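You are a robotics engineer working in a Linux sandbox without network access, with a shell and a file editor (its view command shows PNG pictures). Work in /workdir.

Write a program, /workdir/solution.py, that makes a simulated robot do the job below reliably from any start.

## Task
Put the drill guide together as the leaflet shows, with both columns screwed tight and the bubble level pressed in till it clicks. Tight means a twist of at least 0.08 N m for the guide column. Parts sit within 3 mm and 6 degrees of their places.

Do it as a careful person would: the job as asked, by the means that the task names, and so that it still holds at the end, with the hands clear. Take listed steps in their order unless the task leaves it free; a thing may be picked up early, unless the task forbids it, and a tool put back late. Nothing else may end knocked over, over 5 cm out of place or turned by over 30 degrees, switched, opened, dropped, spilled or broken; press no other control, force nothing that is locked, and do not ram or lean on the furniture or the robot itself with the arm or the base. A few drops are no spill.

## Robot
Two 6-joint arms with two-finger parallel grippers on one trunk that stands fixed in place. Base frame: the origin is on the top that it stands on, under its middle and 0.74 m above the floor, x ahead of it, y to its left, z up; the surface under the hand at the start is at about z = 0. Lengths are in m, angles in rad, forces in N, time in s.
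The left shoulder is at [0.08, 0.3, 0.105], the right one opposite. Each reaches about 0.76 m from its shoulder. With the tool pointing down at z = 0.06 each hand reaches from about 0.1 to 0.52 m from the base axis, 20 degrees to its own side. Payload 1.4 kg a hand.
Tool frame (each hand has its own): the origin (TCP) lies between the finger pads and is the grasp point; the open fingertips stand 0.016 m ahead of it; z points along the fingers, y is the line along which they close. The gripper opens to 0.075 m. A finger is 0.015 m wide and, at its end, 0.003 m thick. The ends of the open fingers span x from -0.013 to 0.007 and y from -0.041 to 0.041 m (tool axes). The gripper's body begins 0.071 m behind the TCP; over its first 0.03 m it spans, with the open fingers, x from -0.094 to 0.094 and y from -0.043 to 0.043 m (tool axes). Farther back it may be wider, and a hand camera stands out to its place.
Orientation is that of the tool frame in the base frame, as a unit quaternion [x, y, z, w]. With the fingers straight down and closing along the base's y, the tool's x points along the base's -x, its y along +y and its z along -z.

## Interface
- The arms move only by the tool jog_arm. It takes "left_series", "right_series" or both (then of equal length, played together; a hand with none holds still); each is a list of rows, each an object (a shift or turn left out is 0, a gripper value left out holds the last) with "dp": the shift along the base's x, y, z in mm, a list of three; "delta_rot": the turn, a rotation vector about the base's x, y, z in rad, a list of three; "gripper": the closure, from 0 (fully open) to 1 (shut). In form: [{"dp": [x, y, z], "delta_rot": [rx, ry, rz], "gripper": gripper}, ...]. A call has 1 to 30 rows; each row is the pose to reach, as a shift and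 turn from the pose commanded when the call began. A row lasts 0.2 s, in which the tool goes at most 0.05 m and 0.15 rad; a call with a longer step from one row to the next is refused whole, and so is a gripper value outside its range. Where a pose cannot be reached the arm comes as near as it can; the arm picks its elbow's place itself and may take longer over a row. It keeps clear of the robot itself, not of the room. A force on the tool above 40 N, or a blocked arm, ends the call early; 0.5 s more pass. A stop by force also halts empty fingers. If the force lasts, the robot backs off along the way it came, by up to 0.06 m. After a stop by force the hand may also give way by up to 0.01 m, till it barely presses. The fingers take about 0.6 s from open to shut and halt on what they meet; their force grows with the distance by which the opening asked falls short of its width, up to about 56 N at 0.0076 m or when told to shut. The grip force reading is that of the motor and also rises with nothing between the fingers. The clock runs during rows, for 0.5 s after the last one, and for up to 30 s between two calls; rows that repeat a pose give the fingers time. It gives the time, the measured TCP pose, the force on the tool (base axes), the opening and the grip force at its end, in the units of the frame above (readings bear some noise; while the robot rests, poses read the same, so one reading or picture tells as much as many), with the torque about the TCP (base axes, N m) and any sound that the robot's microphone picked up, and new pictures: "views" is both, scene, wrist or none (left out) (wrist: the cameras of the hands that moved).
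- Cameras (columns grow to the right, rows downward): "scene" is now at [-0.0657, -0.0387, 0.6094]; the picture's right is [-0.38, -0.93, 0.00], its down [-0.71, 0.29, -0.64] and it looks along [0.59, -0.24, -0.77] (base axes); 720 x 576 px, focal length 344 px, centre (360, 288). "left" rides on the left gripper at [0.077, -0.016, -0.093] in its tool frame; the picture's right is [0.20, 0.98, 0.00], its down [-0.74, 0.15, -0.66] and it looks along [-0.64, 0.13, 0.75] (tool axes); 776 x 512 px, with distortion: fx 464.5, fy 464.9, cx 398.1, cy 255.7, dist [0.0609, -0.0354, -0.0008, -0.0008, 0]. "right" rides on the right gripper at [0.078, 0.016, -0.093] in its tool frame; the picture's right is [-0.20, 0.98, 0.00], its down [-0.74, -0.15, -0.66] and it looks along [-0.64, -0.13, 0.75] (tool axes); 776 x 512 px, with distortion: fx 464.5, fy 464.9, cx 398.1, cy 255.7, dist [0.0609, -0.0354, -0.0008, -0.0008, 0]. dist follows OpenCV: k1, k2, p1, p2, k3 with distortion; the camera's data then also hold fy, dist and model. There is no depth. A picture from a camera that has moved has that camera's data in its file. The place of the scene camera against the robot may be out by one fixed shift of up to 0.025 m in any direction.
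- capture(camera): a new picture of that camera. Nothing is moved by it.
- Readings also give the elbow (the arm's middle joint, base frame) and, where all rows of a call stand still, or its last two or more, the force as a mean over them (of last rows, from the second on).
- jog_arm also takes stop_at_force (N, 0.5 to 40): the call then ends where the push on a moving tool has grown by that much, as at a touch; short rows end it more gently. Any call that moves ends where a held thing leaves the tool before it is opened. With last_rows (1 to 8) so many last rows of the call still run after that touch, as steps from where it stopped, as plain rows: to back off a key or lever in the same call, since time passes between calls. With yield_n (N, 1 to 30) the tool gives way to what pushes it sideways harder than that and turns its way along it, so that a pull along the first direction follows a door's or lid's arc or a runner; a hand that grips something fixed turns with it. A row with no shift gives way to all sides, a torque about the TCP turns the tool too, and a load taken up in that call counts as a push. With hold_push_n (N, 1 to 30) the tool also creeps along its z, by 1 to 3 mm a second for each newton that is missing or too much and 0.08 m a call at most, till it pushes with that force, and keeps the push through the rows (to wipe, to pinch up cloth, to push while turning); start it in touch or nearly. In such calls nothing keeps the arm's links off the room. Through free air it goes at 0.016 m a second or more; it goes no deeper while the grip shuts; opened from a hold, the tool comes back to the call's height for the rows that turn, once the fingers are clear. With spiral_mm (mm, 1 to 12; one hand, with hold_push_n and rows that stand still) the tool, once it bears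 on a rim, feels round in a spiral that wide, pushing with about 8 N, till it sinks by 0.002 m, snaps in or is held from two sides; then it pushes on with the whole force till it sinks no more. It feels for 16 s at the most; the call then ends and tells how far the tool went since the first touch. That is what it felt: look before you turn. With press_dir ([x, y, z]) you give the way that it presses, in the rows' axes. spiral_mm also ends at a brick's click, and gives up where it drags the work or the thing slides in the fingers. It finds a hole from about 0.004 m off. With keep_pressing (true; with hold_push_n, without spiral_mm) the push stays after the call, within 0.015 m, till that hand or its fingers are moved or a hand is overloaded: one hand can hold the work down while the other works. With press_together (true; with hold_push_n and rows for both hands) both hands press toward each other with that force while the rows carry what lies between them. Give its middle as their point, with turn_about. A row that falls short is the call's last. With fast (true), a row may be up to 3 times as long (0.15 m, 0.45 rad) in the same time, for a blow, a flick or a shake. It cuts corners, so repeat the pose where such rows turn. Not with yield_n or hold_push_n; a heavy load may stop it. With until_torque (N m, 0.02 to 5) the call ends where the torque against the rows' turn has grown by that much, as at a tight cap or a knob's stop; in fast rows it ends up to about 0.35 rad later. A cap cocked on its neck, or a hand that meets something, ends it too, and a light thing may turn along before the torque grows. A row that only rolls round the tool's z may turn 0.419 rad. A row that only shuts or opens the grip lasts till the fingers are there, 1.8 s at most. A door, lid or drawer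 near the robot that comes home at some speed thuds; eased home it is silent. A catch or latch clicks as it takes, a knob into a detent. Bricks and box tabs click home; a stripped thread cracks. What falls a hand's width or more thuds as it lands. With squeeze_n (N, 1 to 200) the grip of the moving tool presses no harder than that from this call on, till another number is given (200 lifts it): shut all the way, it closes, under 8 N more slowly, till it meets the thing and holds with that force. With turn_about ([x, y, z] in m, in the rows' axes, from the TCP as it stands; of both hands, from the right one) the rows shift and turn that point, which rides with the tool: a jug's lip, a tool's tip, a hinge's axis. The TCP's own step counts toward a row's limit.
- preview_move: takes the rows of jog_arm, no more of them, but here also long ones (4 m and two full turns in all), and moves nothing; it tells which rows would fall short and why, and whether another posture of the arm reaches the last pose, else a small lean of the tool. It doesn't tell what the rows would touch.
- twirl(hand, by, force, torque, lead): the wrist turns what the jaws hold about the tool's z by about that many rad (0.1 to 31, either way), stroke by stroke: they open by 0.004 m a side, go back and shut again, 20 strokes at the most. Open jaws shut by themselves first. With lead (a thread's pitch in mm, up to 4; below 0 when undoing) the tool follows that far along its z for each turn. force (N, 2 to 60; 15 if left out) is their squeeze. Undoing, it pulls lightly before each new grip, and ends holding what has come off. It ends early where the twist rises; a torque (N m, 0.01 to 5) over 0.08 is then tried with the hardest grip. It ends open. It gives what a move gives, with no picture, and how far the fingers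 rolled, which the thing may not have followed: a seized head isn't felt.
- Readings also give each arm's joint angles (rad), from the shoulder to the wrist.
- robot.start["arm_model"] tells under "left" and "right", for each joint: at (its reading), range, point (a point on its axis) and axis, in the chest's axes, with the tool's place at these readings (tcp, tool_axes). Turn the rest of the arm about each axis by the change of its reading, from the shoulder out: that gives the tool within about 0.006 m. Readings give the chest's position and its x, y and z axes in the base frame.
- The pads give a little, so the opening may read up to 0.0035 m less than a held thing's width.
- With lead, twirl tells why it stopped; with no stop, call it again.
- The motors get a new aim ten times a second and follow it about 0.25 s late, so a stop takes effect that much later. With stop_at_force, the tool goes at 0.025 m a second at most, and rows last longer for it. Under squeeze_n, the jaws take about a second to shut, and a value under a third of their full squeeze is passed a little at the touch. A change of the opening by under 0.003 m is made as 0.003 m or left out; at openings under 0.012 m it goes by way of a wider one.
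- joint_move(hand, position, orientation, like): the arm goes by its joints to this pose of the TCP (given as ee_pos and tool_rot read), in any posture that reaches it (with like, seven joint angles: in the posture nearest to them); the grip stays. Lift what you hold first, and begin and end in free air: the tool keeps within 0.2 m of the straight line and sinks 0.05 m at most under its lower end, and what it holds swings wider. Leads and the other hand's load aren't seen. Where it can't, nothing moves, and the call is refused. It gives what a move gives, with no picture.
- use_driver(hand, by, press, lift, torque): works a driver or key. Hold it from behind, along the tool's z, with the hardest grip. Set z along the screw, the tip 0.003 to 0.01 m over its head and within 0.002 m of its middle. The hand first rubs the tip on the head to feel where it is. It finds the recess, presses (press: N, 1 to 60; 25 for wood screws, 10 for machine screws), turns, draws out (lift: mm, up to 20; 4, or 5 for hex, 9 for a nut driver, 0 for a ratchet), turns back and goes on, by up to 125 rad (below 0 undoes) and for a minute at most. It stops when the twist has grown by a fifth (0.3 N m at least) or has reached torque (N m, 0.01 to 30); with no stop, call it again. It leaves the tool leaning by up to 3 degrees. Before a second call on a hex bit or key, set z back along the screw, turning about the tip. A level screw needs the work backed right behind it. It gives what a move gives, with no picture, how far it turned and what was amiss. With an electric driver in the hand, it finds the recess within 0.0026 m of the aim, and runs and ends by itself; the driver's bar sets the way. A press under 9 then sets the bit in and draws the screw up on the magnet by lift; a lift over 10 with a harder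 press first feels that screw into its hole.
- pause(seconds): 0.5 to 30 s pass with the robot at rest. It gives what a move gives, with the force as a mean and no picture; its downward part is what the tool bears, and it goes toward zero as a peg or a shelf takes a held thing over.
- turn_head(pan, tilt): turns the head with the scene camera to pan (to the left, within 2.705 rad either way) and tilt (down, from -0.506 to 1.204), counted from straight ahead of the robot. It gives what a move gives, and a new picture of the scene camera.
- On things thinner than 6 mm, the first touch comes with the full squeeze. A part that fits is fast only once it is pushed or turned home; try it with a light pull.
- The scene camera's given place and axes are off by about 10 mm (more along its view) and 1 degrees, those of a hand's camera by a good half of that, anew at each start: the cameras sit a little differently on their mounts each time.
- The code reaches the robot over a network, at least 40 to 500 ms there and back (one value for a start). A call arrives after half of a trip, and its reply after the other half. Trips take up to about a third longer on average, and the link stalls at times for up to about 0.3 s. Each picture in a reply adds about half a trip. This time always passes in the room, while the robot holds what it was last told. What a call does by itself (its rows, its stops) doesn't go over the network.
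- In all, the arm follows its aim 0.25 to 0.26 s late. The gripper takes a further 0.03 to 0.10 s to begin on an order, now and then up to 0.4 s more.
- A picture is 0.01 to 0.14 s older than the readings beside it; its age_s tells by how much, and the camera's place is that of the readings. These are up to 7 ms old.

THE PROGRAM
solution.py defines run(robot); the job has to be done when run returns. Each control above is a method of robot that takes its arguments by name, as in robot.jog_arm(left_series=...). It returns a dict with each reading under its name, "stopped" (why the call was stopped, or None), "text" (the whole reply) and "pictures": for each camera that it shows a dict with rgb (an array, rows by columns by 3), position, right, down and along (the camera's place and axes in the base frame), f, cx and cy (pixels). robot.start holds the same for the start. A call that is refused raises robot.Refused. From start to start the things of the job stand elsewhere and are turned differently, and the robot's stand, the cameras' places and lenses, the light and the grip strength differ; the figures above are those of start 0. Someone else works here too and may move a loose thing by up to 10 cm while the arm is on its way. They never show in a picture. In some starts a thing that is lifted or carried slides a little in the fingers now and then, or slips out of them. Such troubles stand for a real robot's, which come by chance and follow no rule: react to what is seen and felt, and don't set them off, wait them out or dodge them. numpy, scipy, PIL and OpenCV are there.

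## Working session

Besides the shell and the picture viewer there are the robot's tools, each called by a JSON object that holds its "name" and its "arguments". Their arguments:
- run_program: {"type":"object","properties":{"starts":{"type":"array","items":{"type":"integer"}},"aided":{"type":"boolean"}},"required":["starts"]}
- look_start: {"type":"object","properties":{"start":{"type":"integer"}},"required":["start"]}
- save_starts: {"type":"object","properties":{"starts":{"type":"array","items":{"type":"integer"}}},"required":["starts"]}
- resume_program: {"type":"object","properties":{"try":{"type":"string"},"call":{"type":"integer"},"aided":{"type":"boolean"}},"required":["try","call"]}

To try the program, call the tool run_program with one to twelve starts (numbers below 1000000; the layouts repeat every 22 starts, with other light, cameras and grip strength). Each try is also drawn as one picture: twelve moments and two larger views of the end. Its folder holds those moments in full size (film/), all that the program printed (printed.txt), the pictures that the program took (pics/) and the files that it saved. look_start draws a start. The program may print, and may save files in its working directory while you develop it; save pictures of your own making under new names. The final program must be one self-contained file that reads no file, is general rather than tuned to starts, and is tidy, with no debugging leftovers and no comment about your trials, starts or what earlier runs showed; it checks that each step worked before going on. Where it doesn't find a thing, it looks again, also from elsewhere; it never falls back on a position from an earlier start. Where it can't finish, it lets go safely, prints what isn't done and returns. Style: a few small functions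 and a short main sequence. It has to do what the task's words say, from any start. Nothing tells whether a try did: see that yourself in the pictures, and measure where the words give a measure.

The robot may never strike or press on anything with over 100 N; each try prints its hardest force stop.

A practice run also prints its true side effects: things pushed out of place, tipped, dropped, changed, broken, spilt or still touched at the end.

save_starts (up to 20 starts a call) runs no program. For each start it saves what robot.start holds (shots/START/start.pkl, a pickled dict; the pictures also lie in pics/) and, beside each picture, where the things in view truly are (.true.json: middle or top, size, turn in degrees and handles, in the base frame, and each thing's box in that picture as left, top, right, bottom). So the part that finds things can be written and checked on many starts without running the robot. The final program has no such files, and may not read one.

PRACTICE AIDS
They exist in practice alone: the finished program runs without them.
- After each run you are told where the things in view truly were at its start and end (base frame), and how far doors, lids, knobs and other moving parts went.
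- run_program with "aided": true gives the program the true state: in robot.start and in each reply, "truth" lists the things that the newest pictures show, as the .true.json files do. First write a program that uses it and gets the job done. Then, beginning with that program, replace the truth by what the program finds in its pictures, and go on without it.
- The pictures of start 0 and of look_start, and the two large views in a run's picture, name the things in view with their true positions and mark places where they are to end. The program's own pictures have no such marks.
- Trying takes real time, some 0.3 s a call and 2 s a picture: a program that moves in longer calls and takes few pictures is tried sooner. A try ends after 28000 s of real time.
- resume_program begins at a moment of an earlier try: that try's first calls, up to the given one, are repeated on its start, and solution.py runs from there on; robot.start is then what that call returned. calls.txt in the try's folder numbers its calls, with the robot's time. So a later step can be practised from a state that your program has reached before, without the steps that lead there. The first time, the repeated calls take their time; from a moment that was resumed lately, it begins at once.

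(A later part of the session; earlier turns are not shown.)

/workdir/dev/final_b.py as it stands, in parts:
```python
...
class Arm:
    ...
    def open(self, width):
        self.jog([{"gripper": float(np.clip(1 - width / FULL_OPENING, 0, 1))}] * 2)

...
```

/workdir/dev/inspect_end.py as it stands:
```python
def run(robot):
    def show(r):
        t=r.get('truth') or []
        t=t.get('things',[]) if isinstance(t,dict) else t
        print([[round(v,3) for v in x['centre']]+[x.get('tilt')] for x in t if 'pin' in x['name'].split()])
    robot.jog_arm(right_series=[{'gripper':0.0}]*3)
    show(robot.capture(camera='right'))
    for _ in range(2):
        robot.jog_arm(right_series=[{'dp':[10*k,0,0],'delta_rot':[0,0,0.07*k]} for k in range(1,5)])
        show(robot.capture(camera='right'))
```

View /tmp/m.png

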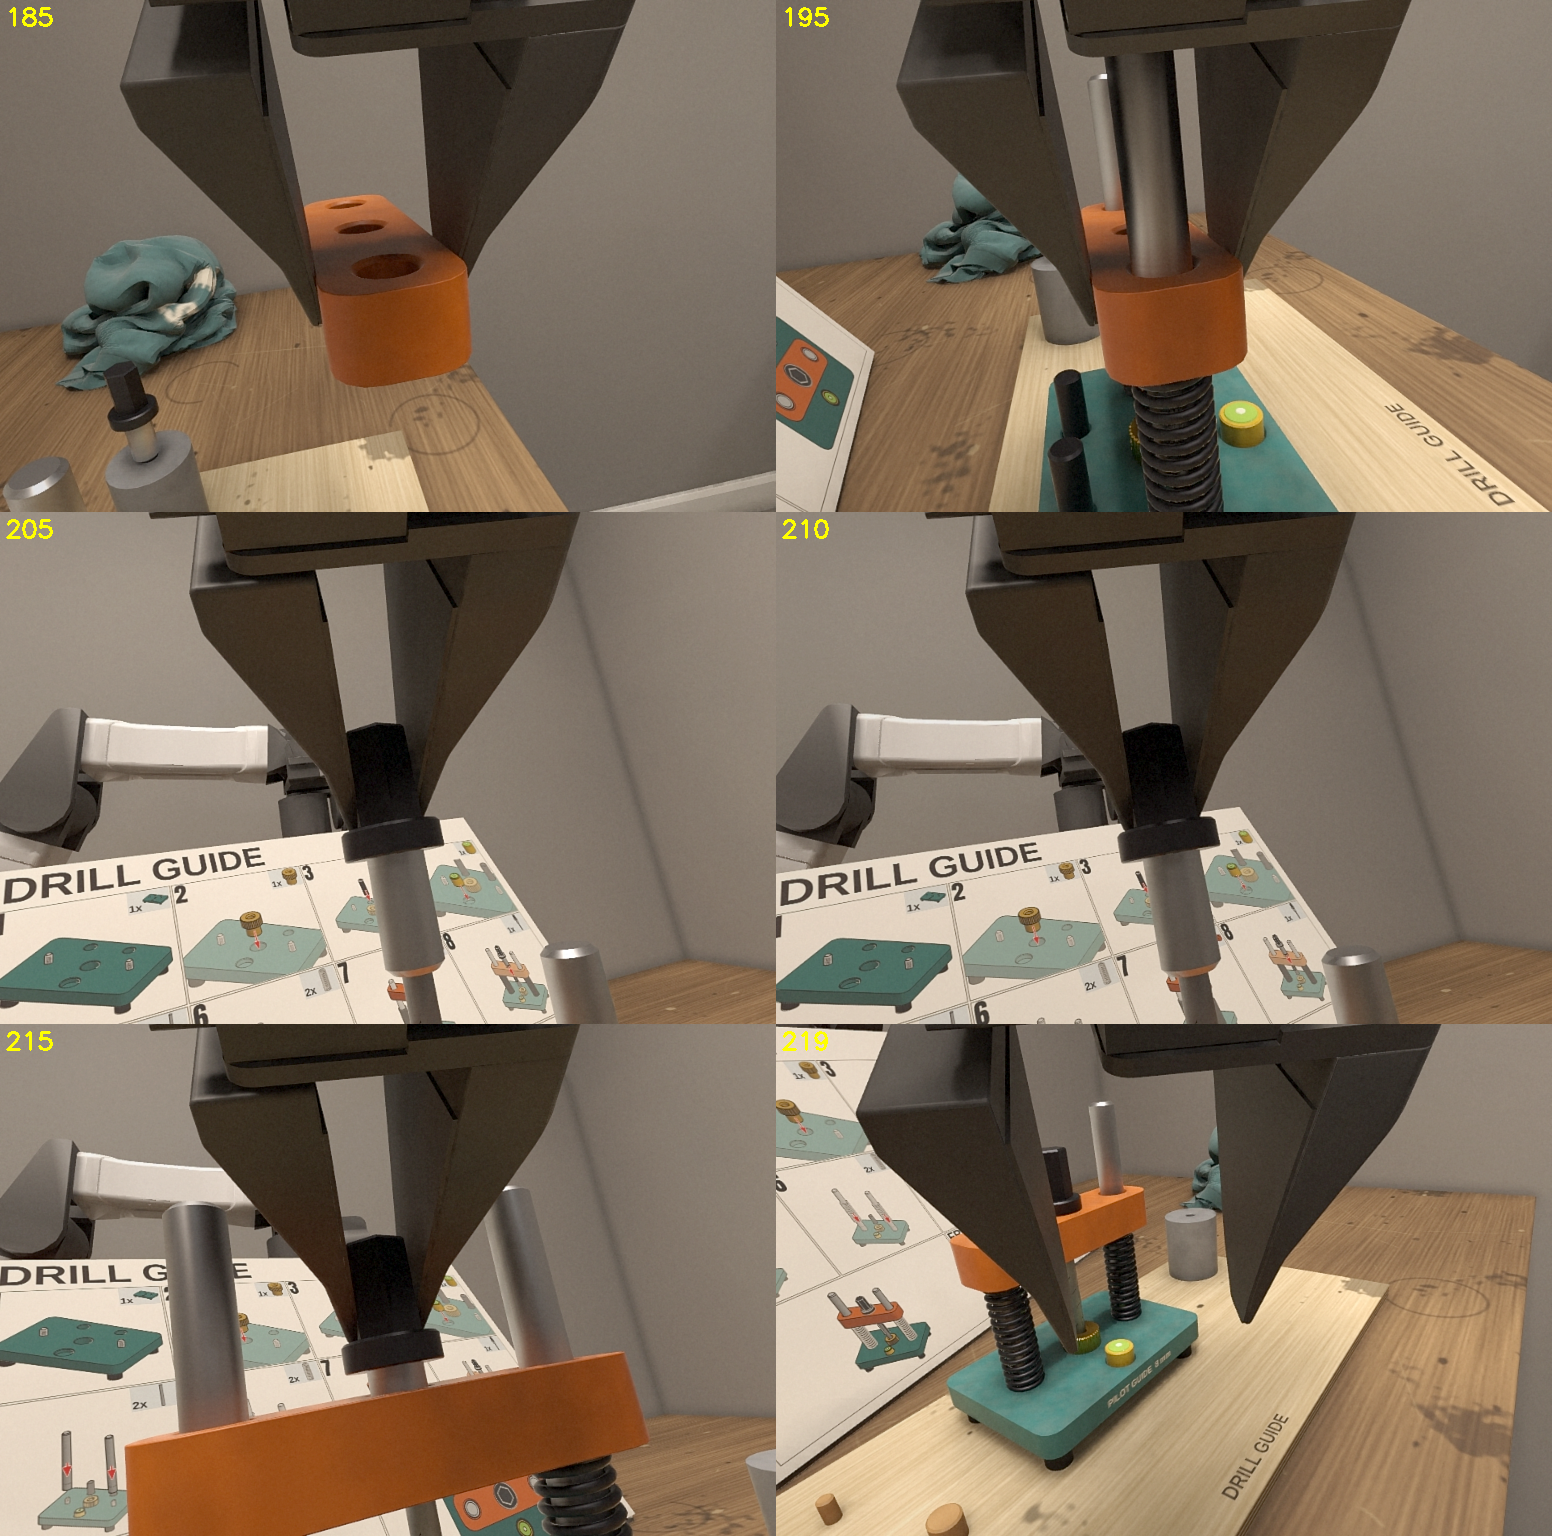

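```bash
cd /workdir; ls runs/041_start88; head -5 runs/041_start88/calls.txt | cut -c1-300; for s in 84 85 86 87 88 89 90 91 92 93 94 95; do echo $s $(wc -l < runs/041_start$s/calls.txt) $(grep -ci -e 'left the tool' -e thud runs/041_start$s/calls.txt) $(tail -1 runs/041_start$s/calls.txt | cut -c1-100); done; cp dev/inspect_end.py solution.py
```

```text
calls.txt
film
film.png
pics
printed.txt
solution.py
1 2.6 s jog_arm
2 4.2 s jog_arm
3 4.3 s capture
4 5.0 s capture
5 8.3 s jog_arm
84 657 0 657 947.7 s capture
85 665 0 665 1208.6 s capture
86 659 0 659 1168.7 s capture
87 654 0 654 1079.2 s capture
88 832 0 832 1120.2 s capture
89 679 0 679 1057.8 s capture
90 665 0 665 988.7 s capture
91 662 0 662 1094.5 s capture
92 667 0 667 1005.3 s capture
93 642 0 642 1058.7 s capture
94 653 0 653 952.5 s capture
95 647 0 647 1064.1 s capture
```

{"name": "resume_program", "arguments": {"try": "041_start91", "call": 662, "aided": true}}

```text
start 91: the program ran to its end; ended at 1101 s after 6 calls; force stops 0; side effects: none; picture: runs/042_start91/film.png
truly, at the start (base frame, m): drill guide base middle [0.409, -0.118, 0.033], turned 0.0 degrees; return spring middle [0.221, -0.147, 0.047], turned 0.0 degrees; return spring middle [0.286, -0.147, 0.047], turned 0.0 degrees; guide carriage middle [0.589, -0.159, 0.024], turned 0.0 degrees; drill guide leaflet middle [0.425, 0.13, 0.133], turned 16.0 degrees; drill guide parts board middle [0.409, -0.148, 0.013], turned 0.0 degrees; bit stand middle [0.609, -0.079, 0.043], turned 0.0 degrees; battery parts board middle [0.466, 0.091, -0.188], turned 0.0 degrees
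truly, at the end (base frame, m): drill guide base middle [0.409, -0.118, 0.033], turned 0.0 degrees; guide bushing middle [0.409, -0.118, 0.041], turned 0.0 degrees; fence pin middle [0.385, -0.082, 0.049], turned 1.0 degrees; fence pin middle [0.433, -0.082, 0.049], turned 1.0 degrees; return spring middle [0.362, -0.118, 0.077], turned 1.0 degrees; return spring middle [0.457, -0.118, 0.077], turned -20.0 degrees; guide carriage middle [0.409, -0.119, 0.124], turned 0.0 degrees; drill spindle middle [0.409, -0.118, 0.109], turned 50.0 degrees; bubble level middle [0.409, -0.152, 0.044], turned 11.0 degrees; guide column middle [0.361, -0.118, 0.117], turned 3.0 degrees; guide column middle [0.457, -0.118, 0.117], turned -18.0 degrees; drill guide parts board middle [0.409, -0.148, 0.013], turned 0.0 degrees; drill guide leaflet middle [0.425, 0.13, 0.133], turned 16.0 degrees; bit stand middle [0.609, -0.079, 0.043], turned 0.0 degrees; battery parts board middle [0.466, 0.091, -0.188], turned 0.0 degrees
[[0.433, -0.082, 0.049, 0]]
[[0.385, -0.082, 0.049, 0], [0.433, -0.082, 0.049, 0]]
[[0.385, -0.082, 0.049, 0], [0.433, -0.082, 0.049, 0]]
```

```bash
cd /workdir; cmp solution.py dev/inspect_end.py && echo "solution.py = inspect_end"; cmp dev/final_b.py runs/041_start91/solution.py && echo "final_b = the file of run 041"; cp dev/final_b.py solution.py; ls runs | tail -3
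```

```text
solution.py = inspect_end
final_b = the file of run 041
041_start94
041_start95
042_start91
```

```bash
cd /workdir; python3 - <<'E'
import cv2,numpy as np,glob,os
rows=[]
for s in (85,86,92):
    fs=sorted(glob.glob(f'runs/041_start{s}/pics/*_right.json'),key=lambda f:int(os.path.basename(f).split('_')[0]))
    ims=[]
    for n in (len(fs)-25,len(fs)-1):
        im=cv2.imread(fs[n][:-5]+'.png')[::-1,::-1].copy(); im=(255*(im/255.)**0.75).astype(np.uint8)
        cv2.putText(im,f'{s}/{n}',(5,25),0,0.8,(0,255,255),2); ims.append(im)
    rows.append(np.hstack(ims))
cv2.imwrite('/tmp/m.png',np.vstack(rows))
E
cp dev/inspect_end.py solution.py
```

```text
(no output)
```

View /tmp/m.png

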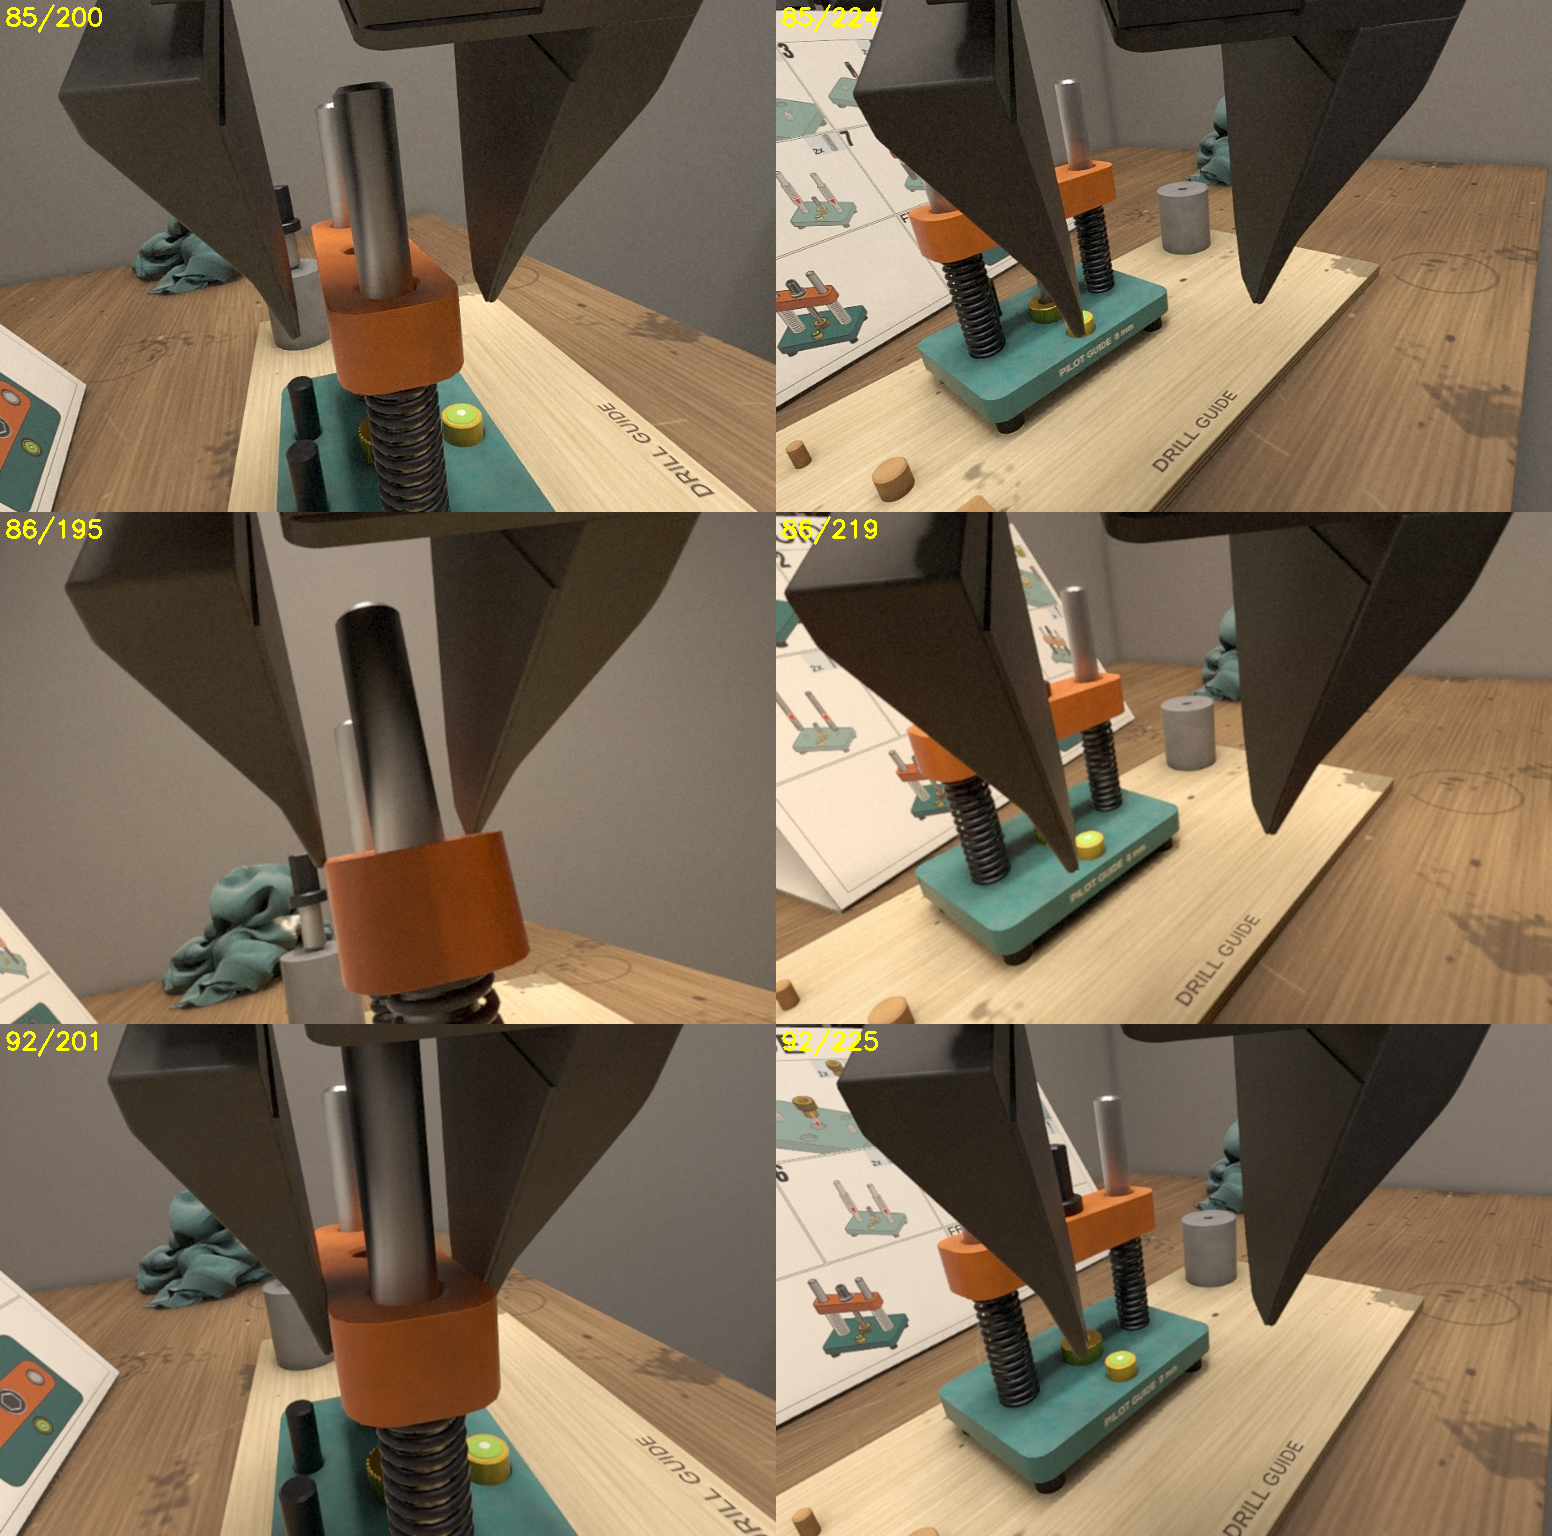

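{"name": "resume_program", "arguments": {"try": "041_start86", "call": 659, "aided": true}}

```text
start 86: the program ran to its end; ended at 1176 s after 6 calls; force stops 0; side effects: none; picture: runs/043_start86/film.png
truly, at the start (base frame, m): drill guide base middle [0.408, -0.093, 0.033], turned -2.0 degrees; return spring middle [0.284, -0.116, 0.047], turned -2.0 degrees; guide carriage middle [0.586, -0.143, 0.024], turned -2.0 degrees; guide column middle [0.26, -0.052, 0.087], turned -2.0 degrees; drill guide leaflet middle [0.495, 0.158, 0.133], turned 12.0 degrees; drill guide parts board middle [0.407, -0.123, 0.013], turned -2.0 degrees; bit stand middle [0.61, -0.064, 0.043], turned -2.0 degrees; pack bottom shell middle [0.466, 0.121, -0.183], turned 0.0 degrees; battery parts board middle [0.466, 0.091, -0.188], turned 0.0 degrees; contact carrier middle [0.631, 0.186, -0.176], turned 0.0 degrees
truly, at the end (base frame, m): drill guide base middle [0.409, -0.093, 0.033], turned -2.0 degrees; guide bushing middle [0.409, -0.093, 0.041], turned -12.0 degrees; fence pin middle [0.386, -0.056, 0.049], turned -11.0 degrees; fence pin middle [0.435, -0.059, 0.049], turned -12.0 degrees; return spring middle [0.361, -0.092, 0.077], turned -12.0 degrees; return spring middle [0.457, -0.095, 0.077], turned -8.0 degrees; guide carriage middle [0.409, -0.094, 0.124], turned -2.0 degrees; drill spindle middle [0.409, -0.094, 0.109], turned 58.0 degrees; bubble level middle [0.408, -0.127, 0.044], turned -2.0 degrees; guide column middle [0.361, -0.091, 0.117], turned -8.0 degrees; guide column middle [0.457, -0.095, 0.117], turned -19.0 degrees; drill guide leaflet middle [0.495, 0.158, 0.133], turned 12.0 degrees; drill guide parts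 board middle [0.408, -0.123, 0.013], turned -2.0 degrees; bit stand middle [0.61, -0.064, 0.043], turned -2.0 degrees; pack bottom shell middle [0.466, 0.121, -0.183], turned 0.0 degrees; battery parts board middle [0.466, 0.091, -0.188], turned 0.0 degrees
[[0.435, -0.059, 0.049, 0]]
[[0.386, -0.056, 0.049, 0], [0.435, -0.059, 0.049, 0]]
[[0.386, -0.056, 0.049, 0], [0.435, -0.059, 0.049, 0]]
```

```bash
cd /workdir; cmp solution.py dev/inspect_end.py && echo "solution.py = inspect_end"
```

```text
solution.py = inspect_end
```

{"name": "resume_program", "arguments": {"try": "041_start92", "call": 667, "aided": true}}

```text
start 92: the program ran to its end; ended at 1011 s after 6 calls; force stops 0; side effects: none; picture: runs/044_start92/film.png
truly, at the start (base frame, m): drill guide base middle [0.403, -0.122, 0.033], turned -1.0 degrees; return spring middle [0.279, -0.146, 0.047], turned -1.0 degrees; guide carriage middle [0.582, -0.168, 0.024], turned -1.0 degrees; guide column middle [0.179, -0.081, 0.087], turned -1.0 degrees; drill guide leaflet middle [0.442, 0.156, 0.133], turned 4.0 degrees; drill guide parts board middle [0.402, -0.152, 0.013], turned -1.0 degrees; bit stand middle [0.604, -0.089, 0.043], turned -1.0 degrees; battery parts board middle [0.466, 0.091, -0.188], turned 0.0 degrees
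truly, at the end (base frame, m): drill guide base middle [0.403, -0.122, 0.033], turned -2.0 degrees; guide bushing middle [0.403, -0.121, 0.041], turned -12.0 degrees; fence pin middle [0.38, -0.085, 0.049], turned -11.0 degrees; fence pin middle [0.428, -0.086, 0.049], turned -12.0 degrees; return spring middle [0.354, -0.121, 0.077], turned -10.0 degrees; return spring middle [0.451, -0.123, 0.077], turned -13.0 degrees; guide carriage middle [0.403, -0.122, 0.124], turned -2.0 degrees; drill spindle middle [0.403, -0.122, 0.109], turned 51.0 degrees; bubble level middle [0.402, -0.156, 0.044], turned -1.0 degrees; guide column middle [0.355, -0.12, 0.117], turned -10.0 degrees; guide column middle [0.451, -0.123, 0.117], turned -18.0 degrees; drill guide leaflet middle [0.442, 0.156, 0.133], turned 4.0 degrees; drill guide parts board middle [0.402, -0.152, 0.013], turned -2.0 degrees; bit stand middle [0.604, -0.089, 0.043], turned -2.0 degrees; battery parts board middle [0.466, 0.091, -0.188], turned 0.0 degrees
[[0.428, -0.086, 0.049, 0]]
[[0.38, -0.085, 0.049, 0], [0.428, -0.086, 0.049, 0]]
[[0.38, -0.085, 0.049, 0], [0.428, -0.086, 0.049, 0]]
```

```bash
cd /workdir; cp dev/final_b.py solution.py; cmp solution.py runs/041_start92/solution.py && echo "solution.py = the file of run 041"
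```

```text
solution.py = the file of run 041
```

```bash
cd /workdir; cp dev/inspect_end.py solution.py
```

```text
(no output)
```

{"name": "resume_program", "arguments": {"try": "041_start85", "call": 665, "aided": true}}

```text
start 85: the program ran to its end; ended at 1216 s after 6 calls; force stops 0; side effects: none; picture: runs/045_start85/film.png
truly, at the start (base frame, m): drill guide base middle [0.406, -0.089, 0.033], turned -4.0 degrees; return spring middle [0.281, -0.107, 0.047], turned -4.0 degrees; guide carriage middle [0.582, -0.145, 0.024], turned -4.0 degrees; bubble level middle [0.538, -0.197, 0.02], turned -4.0 degrees; guide column middle [0.184, -0.037, 0.087], turned -4.0 degrees; drill guide leaflet middle [0.4, 0.167, 0.133], turned 10.0 degrees; drill guide parts board middle [0.403, -0.119, 0.013], turned -4.0 degrees; bit stand middle [0.608, -0.067, 0.043], turned -4.0 degrees; pack bottom shell middle [0.466, 0.121, -0.183], turned 0.0 degrees; battery parts board middle [0.466, 0.091, -0.188], turned 0.0 degrees; contact carrier middle [0.631, 0.186, -0.176], turned 0.0 degrees
truly, at the end (base frame, m): drill guide base middle [0.406, -0.089, 0.033], turned -5.0 degrees; guide bushing middle [0.405, -0.089, 0.041], turned -15.0 degrees; fence pin middle [0.385, -0.052, 0.049], turned -14.0 degrees; fence pin middle [0.432, -0.055, 0.049], turned -14.0 degrees; return spring middle [0.357, -0.086, 0.077], turned -23.0 degrees; return spring middle [0.453, -0.093, 0.077], turned -12.0 degrees; guide carriage middle [0.406, -0.089, 0.124], turned -5.0 degrees; drill spindle middle [0.405, -0.089, 0.109], turned 56.0 degrees; bubble level middle [0.403, -0.123, 0.044], turned -5.0 degrees; guide column middle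 [0.358, -0.085, 0.117], turned -11.0 degrees; guide column middle [0.453, -0.093, 0.117], turned -32.0 degrees; drill guide leaflet middle [0.4, 0.167, 0.133], turned 10.0 degrees; drill guide parts board middle [0.403, -0.119, 0.013], turned -4.0 degrees; bit stand middle [0.608, -0.067, 0.043], turned -4.0 degrees; pack bottom shell middle [0.466, 0.121, -0.183], turned 0.0 degrees; battery parts board middle [0.466, 0.091, -0.188], turned 0.0 degrees
[[0.385, -0.052, 0.049, 0], [0.432, -0.055, 0.049, 0]]
[[0.432, -0.055, 0.049, 0]]
[[0.385, -0.052, 0.049, 0], [0.432, -0.055, 0.049, 0]]
```

```bash
cd /workdir; cp dev/final_b.py solution.py; cmp solution.py runs/041_start85/solution.py && echo "solution.py = the file of run 041"; python3 -c "import ast;ast.parse(open('solution.py').read());print('parses')"; grep -n -i -E 'truth|open\(|pickle|imread|imwrite' solution.py
```

```text
solution.py = the file of run 041
parses
744:    def open(self, width):
1332:    arm.open(opening(part, way[2]))
1458:    cell.arm.open(opening(part, cell.hand_on(part)))
1513:    cell.arm.open(opening(part, cell.hand_on(part)))
1521:    cell.arm.open(0.06)
1580:    arm.open(0.003)
1617:    arm.open(0.03)
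1664:    cell.arm.open(0.05)
```

```bash
cd /workdir; cmp solution.py dev/final_b.py && cmp solution.py runs/041_start95/solution.py && echo "solution.py = the file tried on 84-95"; wc -c runs/041_start*/printed.txt | tail -13
```

```text
solution.py = the file tried on 84-95
0 runs/041_start84/printed.txt
0 runs/041_start85/printed.txt
0 runs/041_start86/printed.txt
0 runs/041_start87/printed.txt
0 runs/041_start88/printed.txt
0 runs/041_start89/printed.txt
0 runs/041_start90/printed.txt
0 runs/041_start91/printed.txt
0 runs/041_start92/printed.txt
0 runs/041_start93/printed.txt
0 runs/041_start94/printed.txt
0 runs/041_start95/printed.txt
0 total
```

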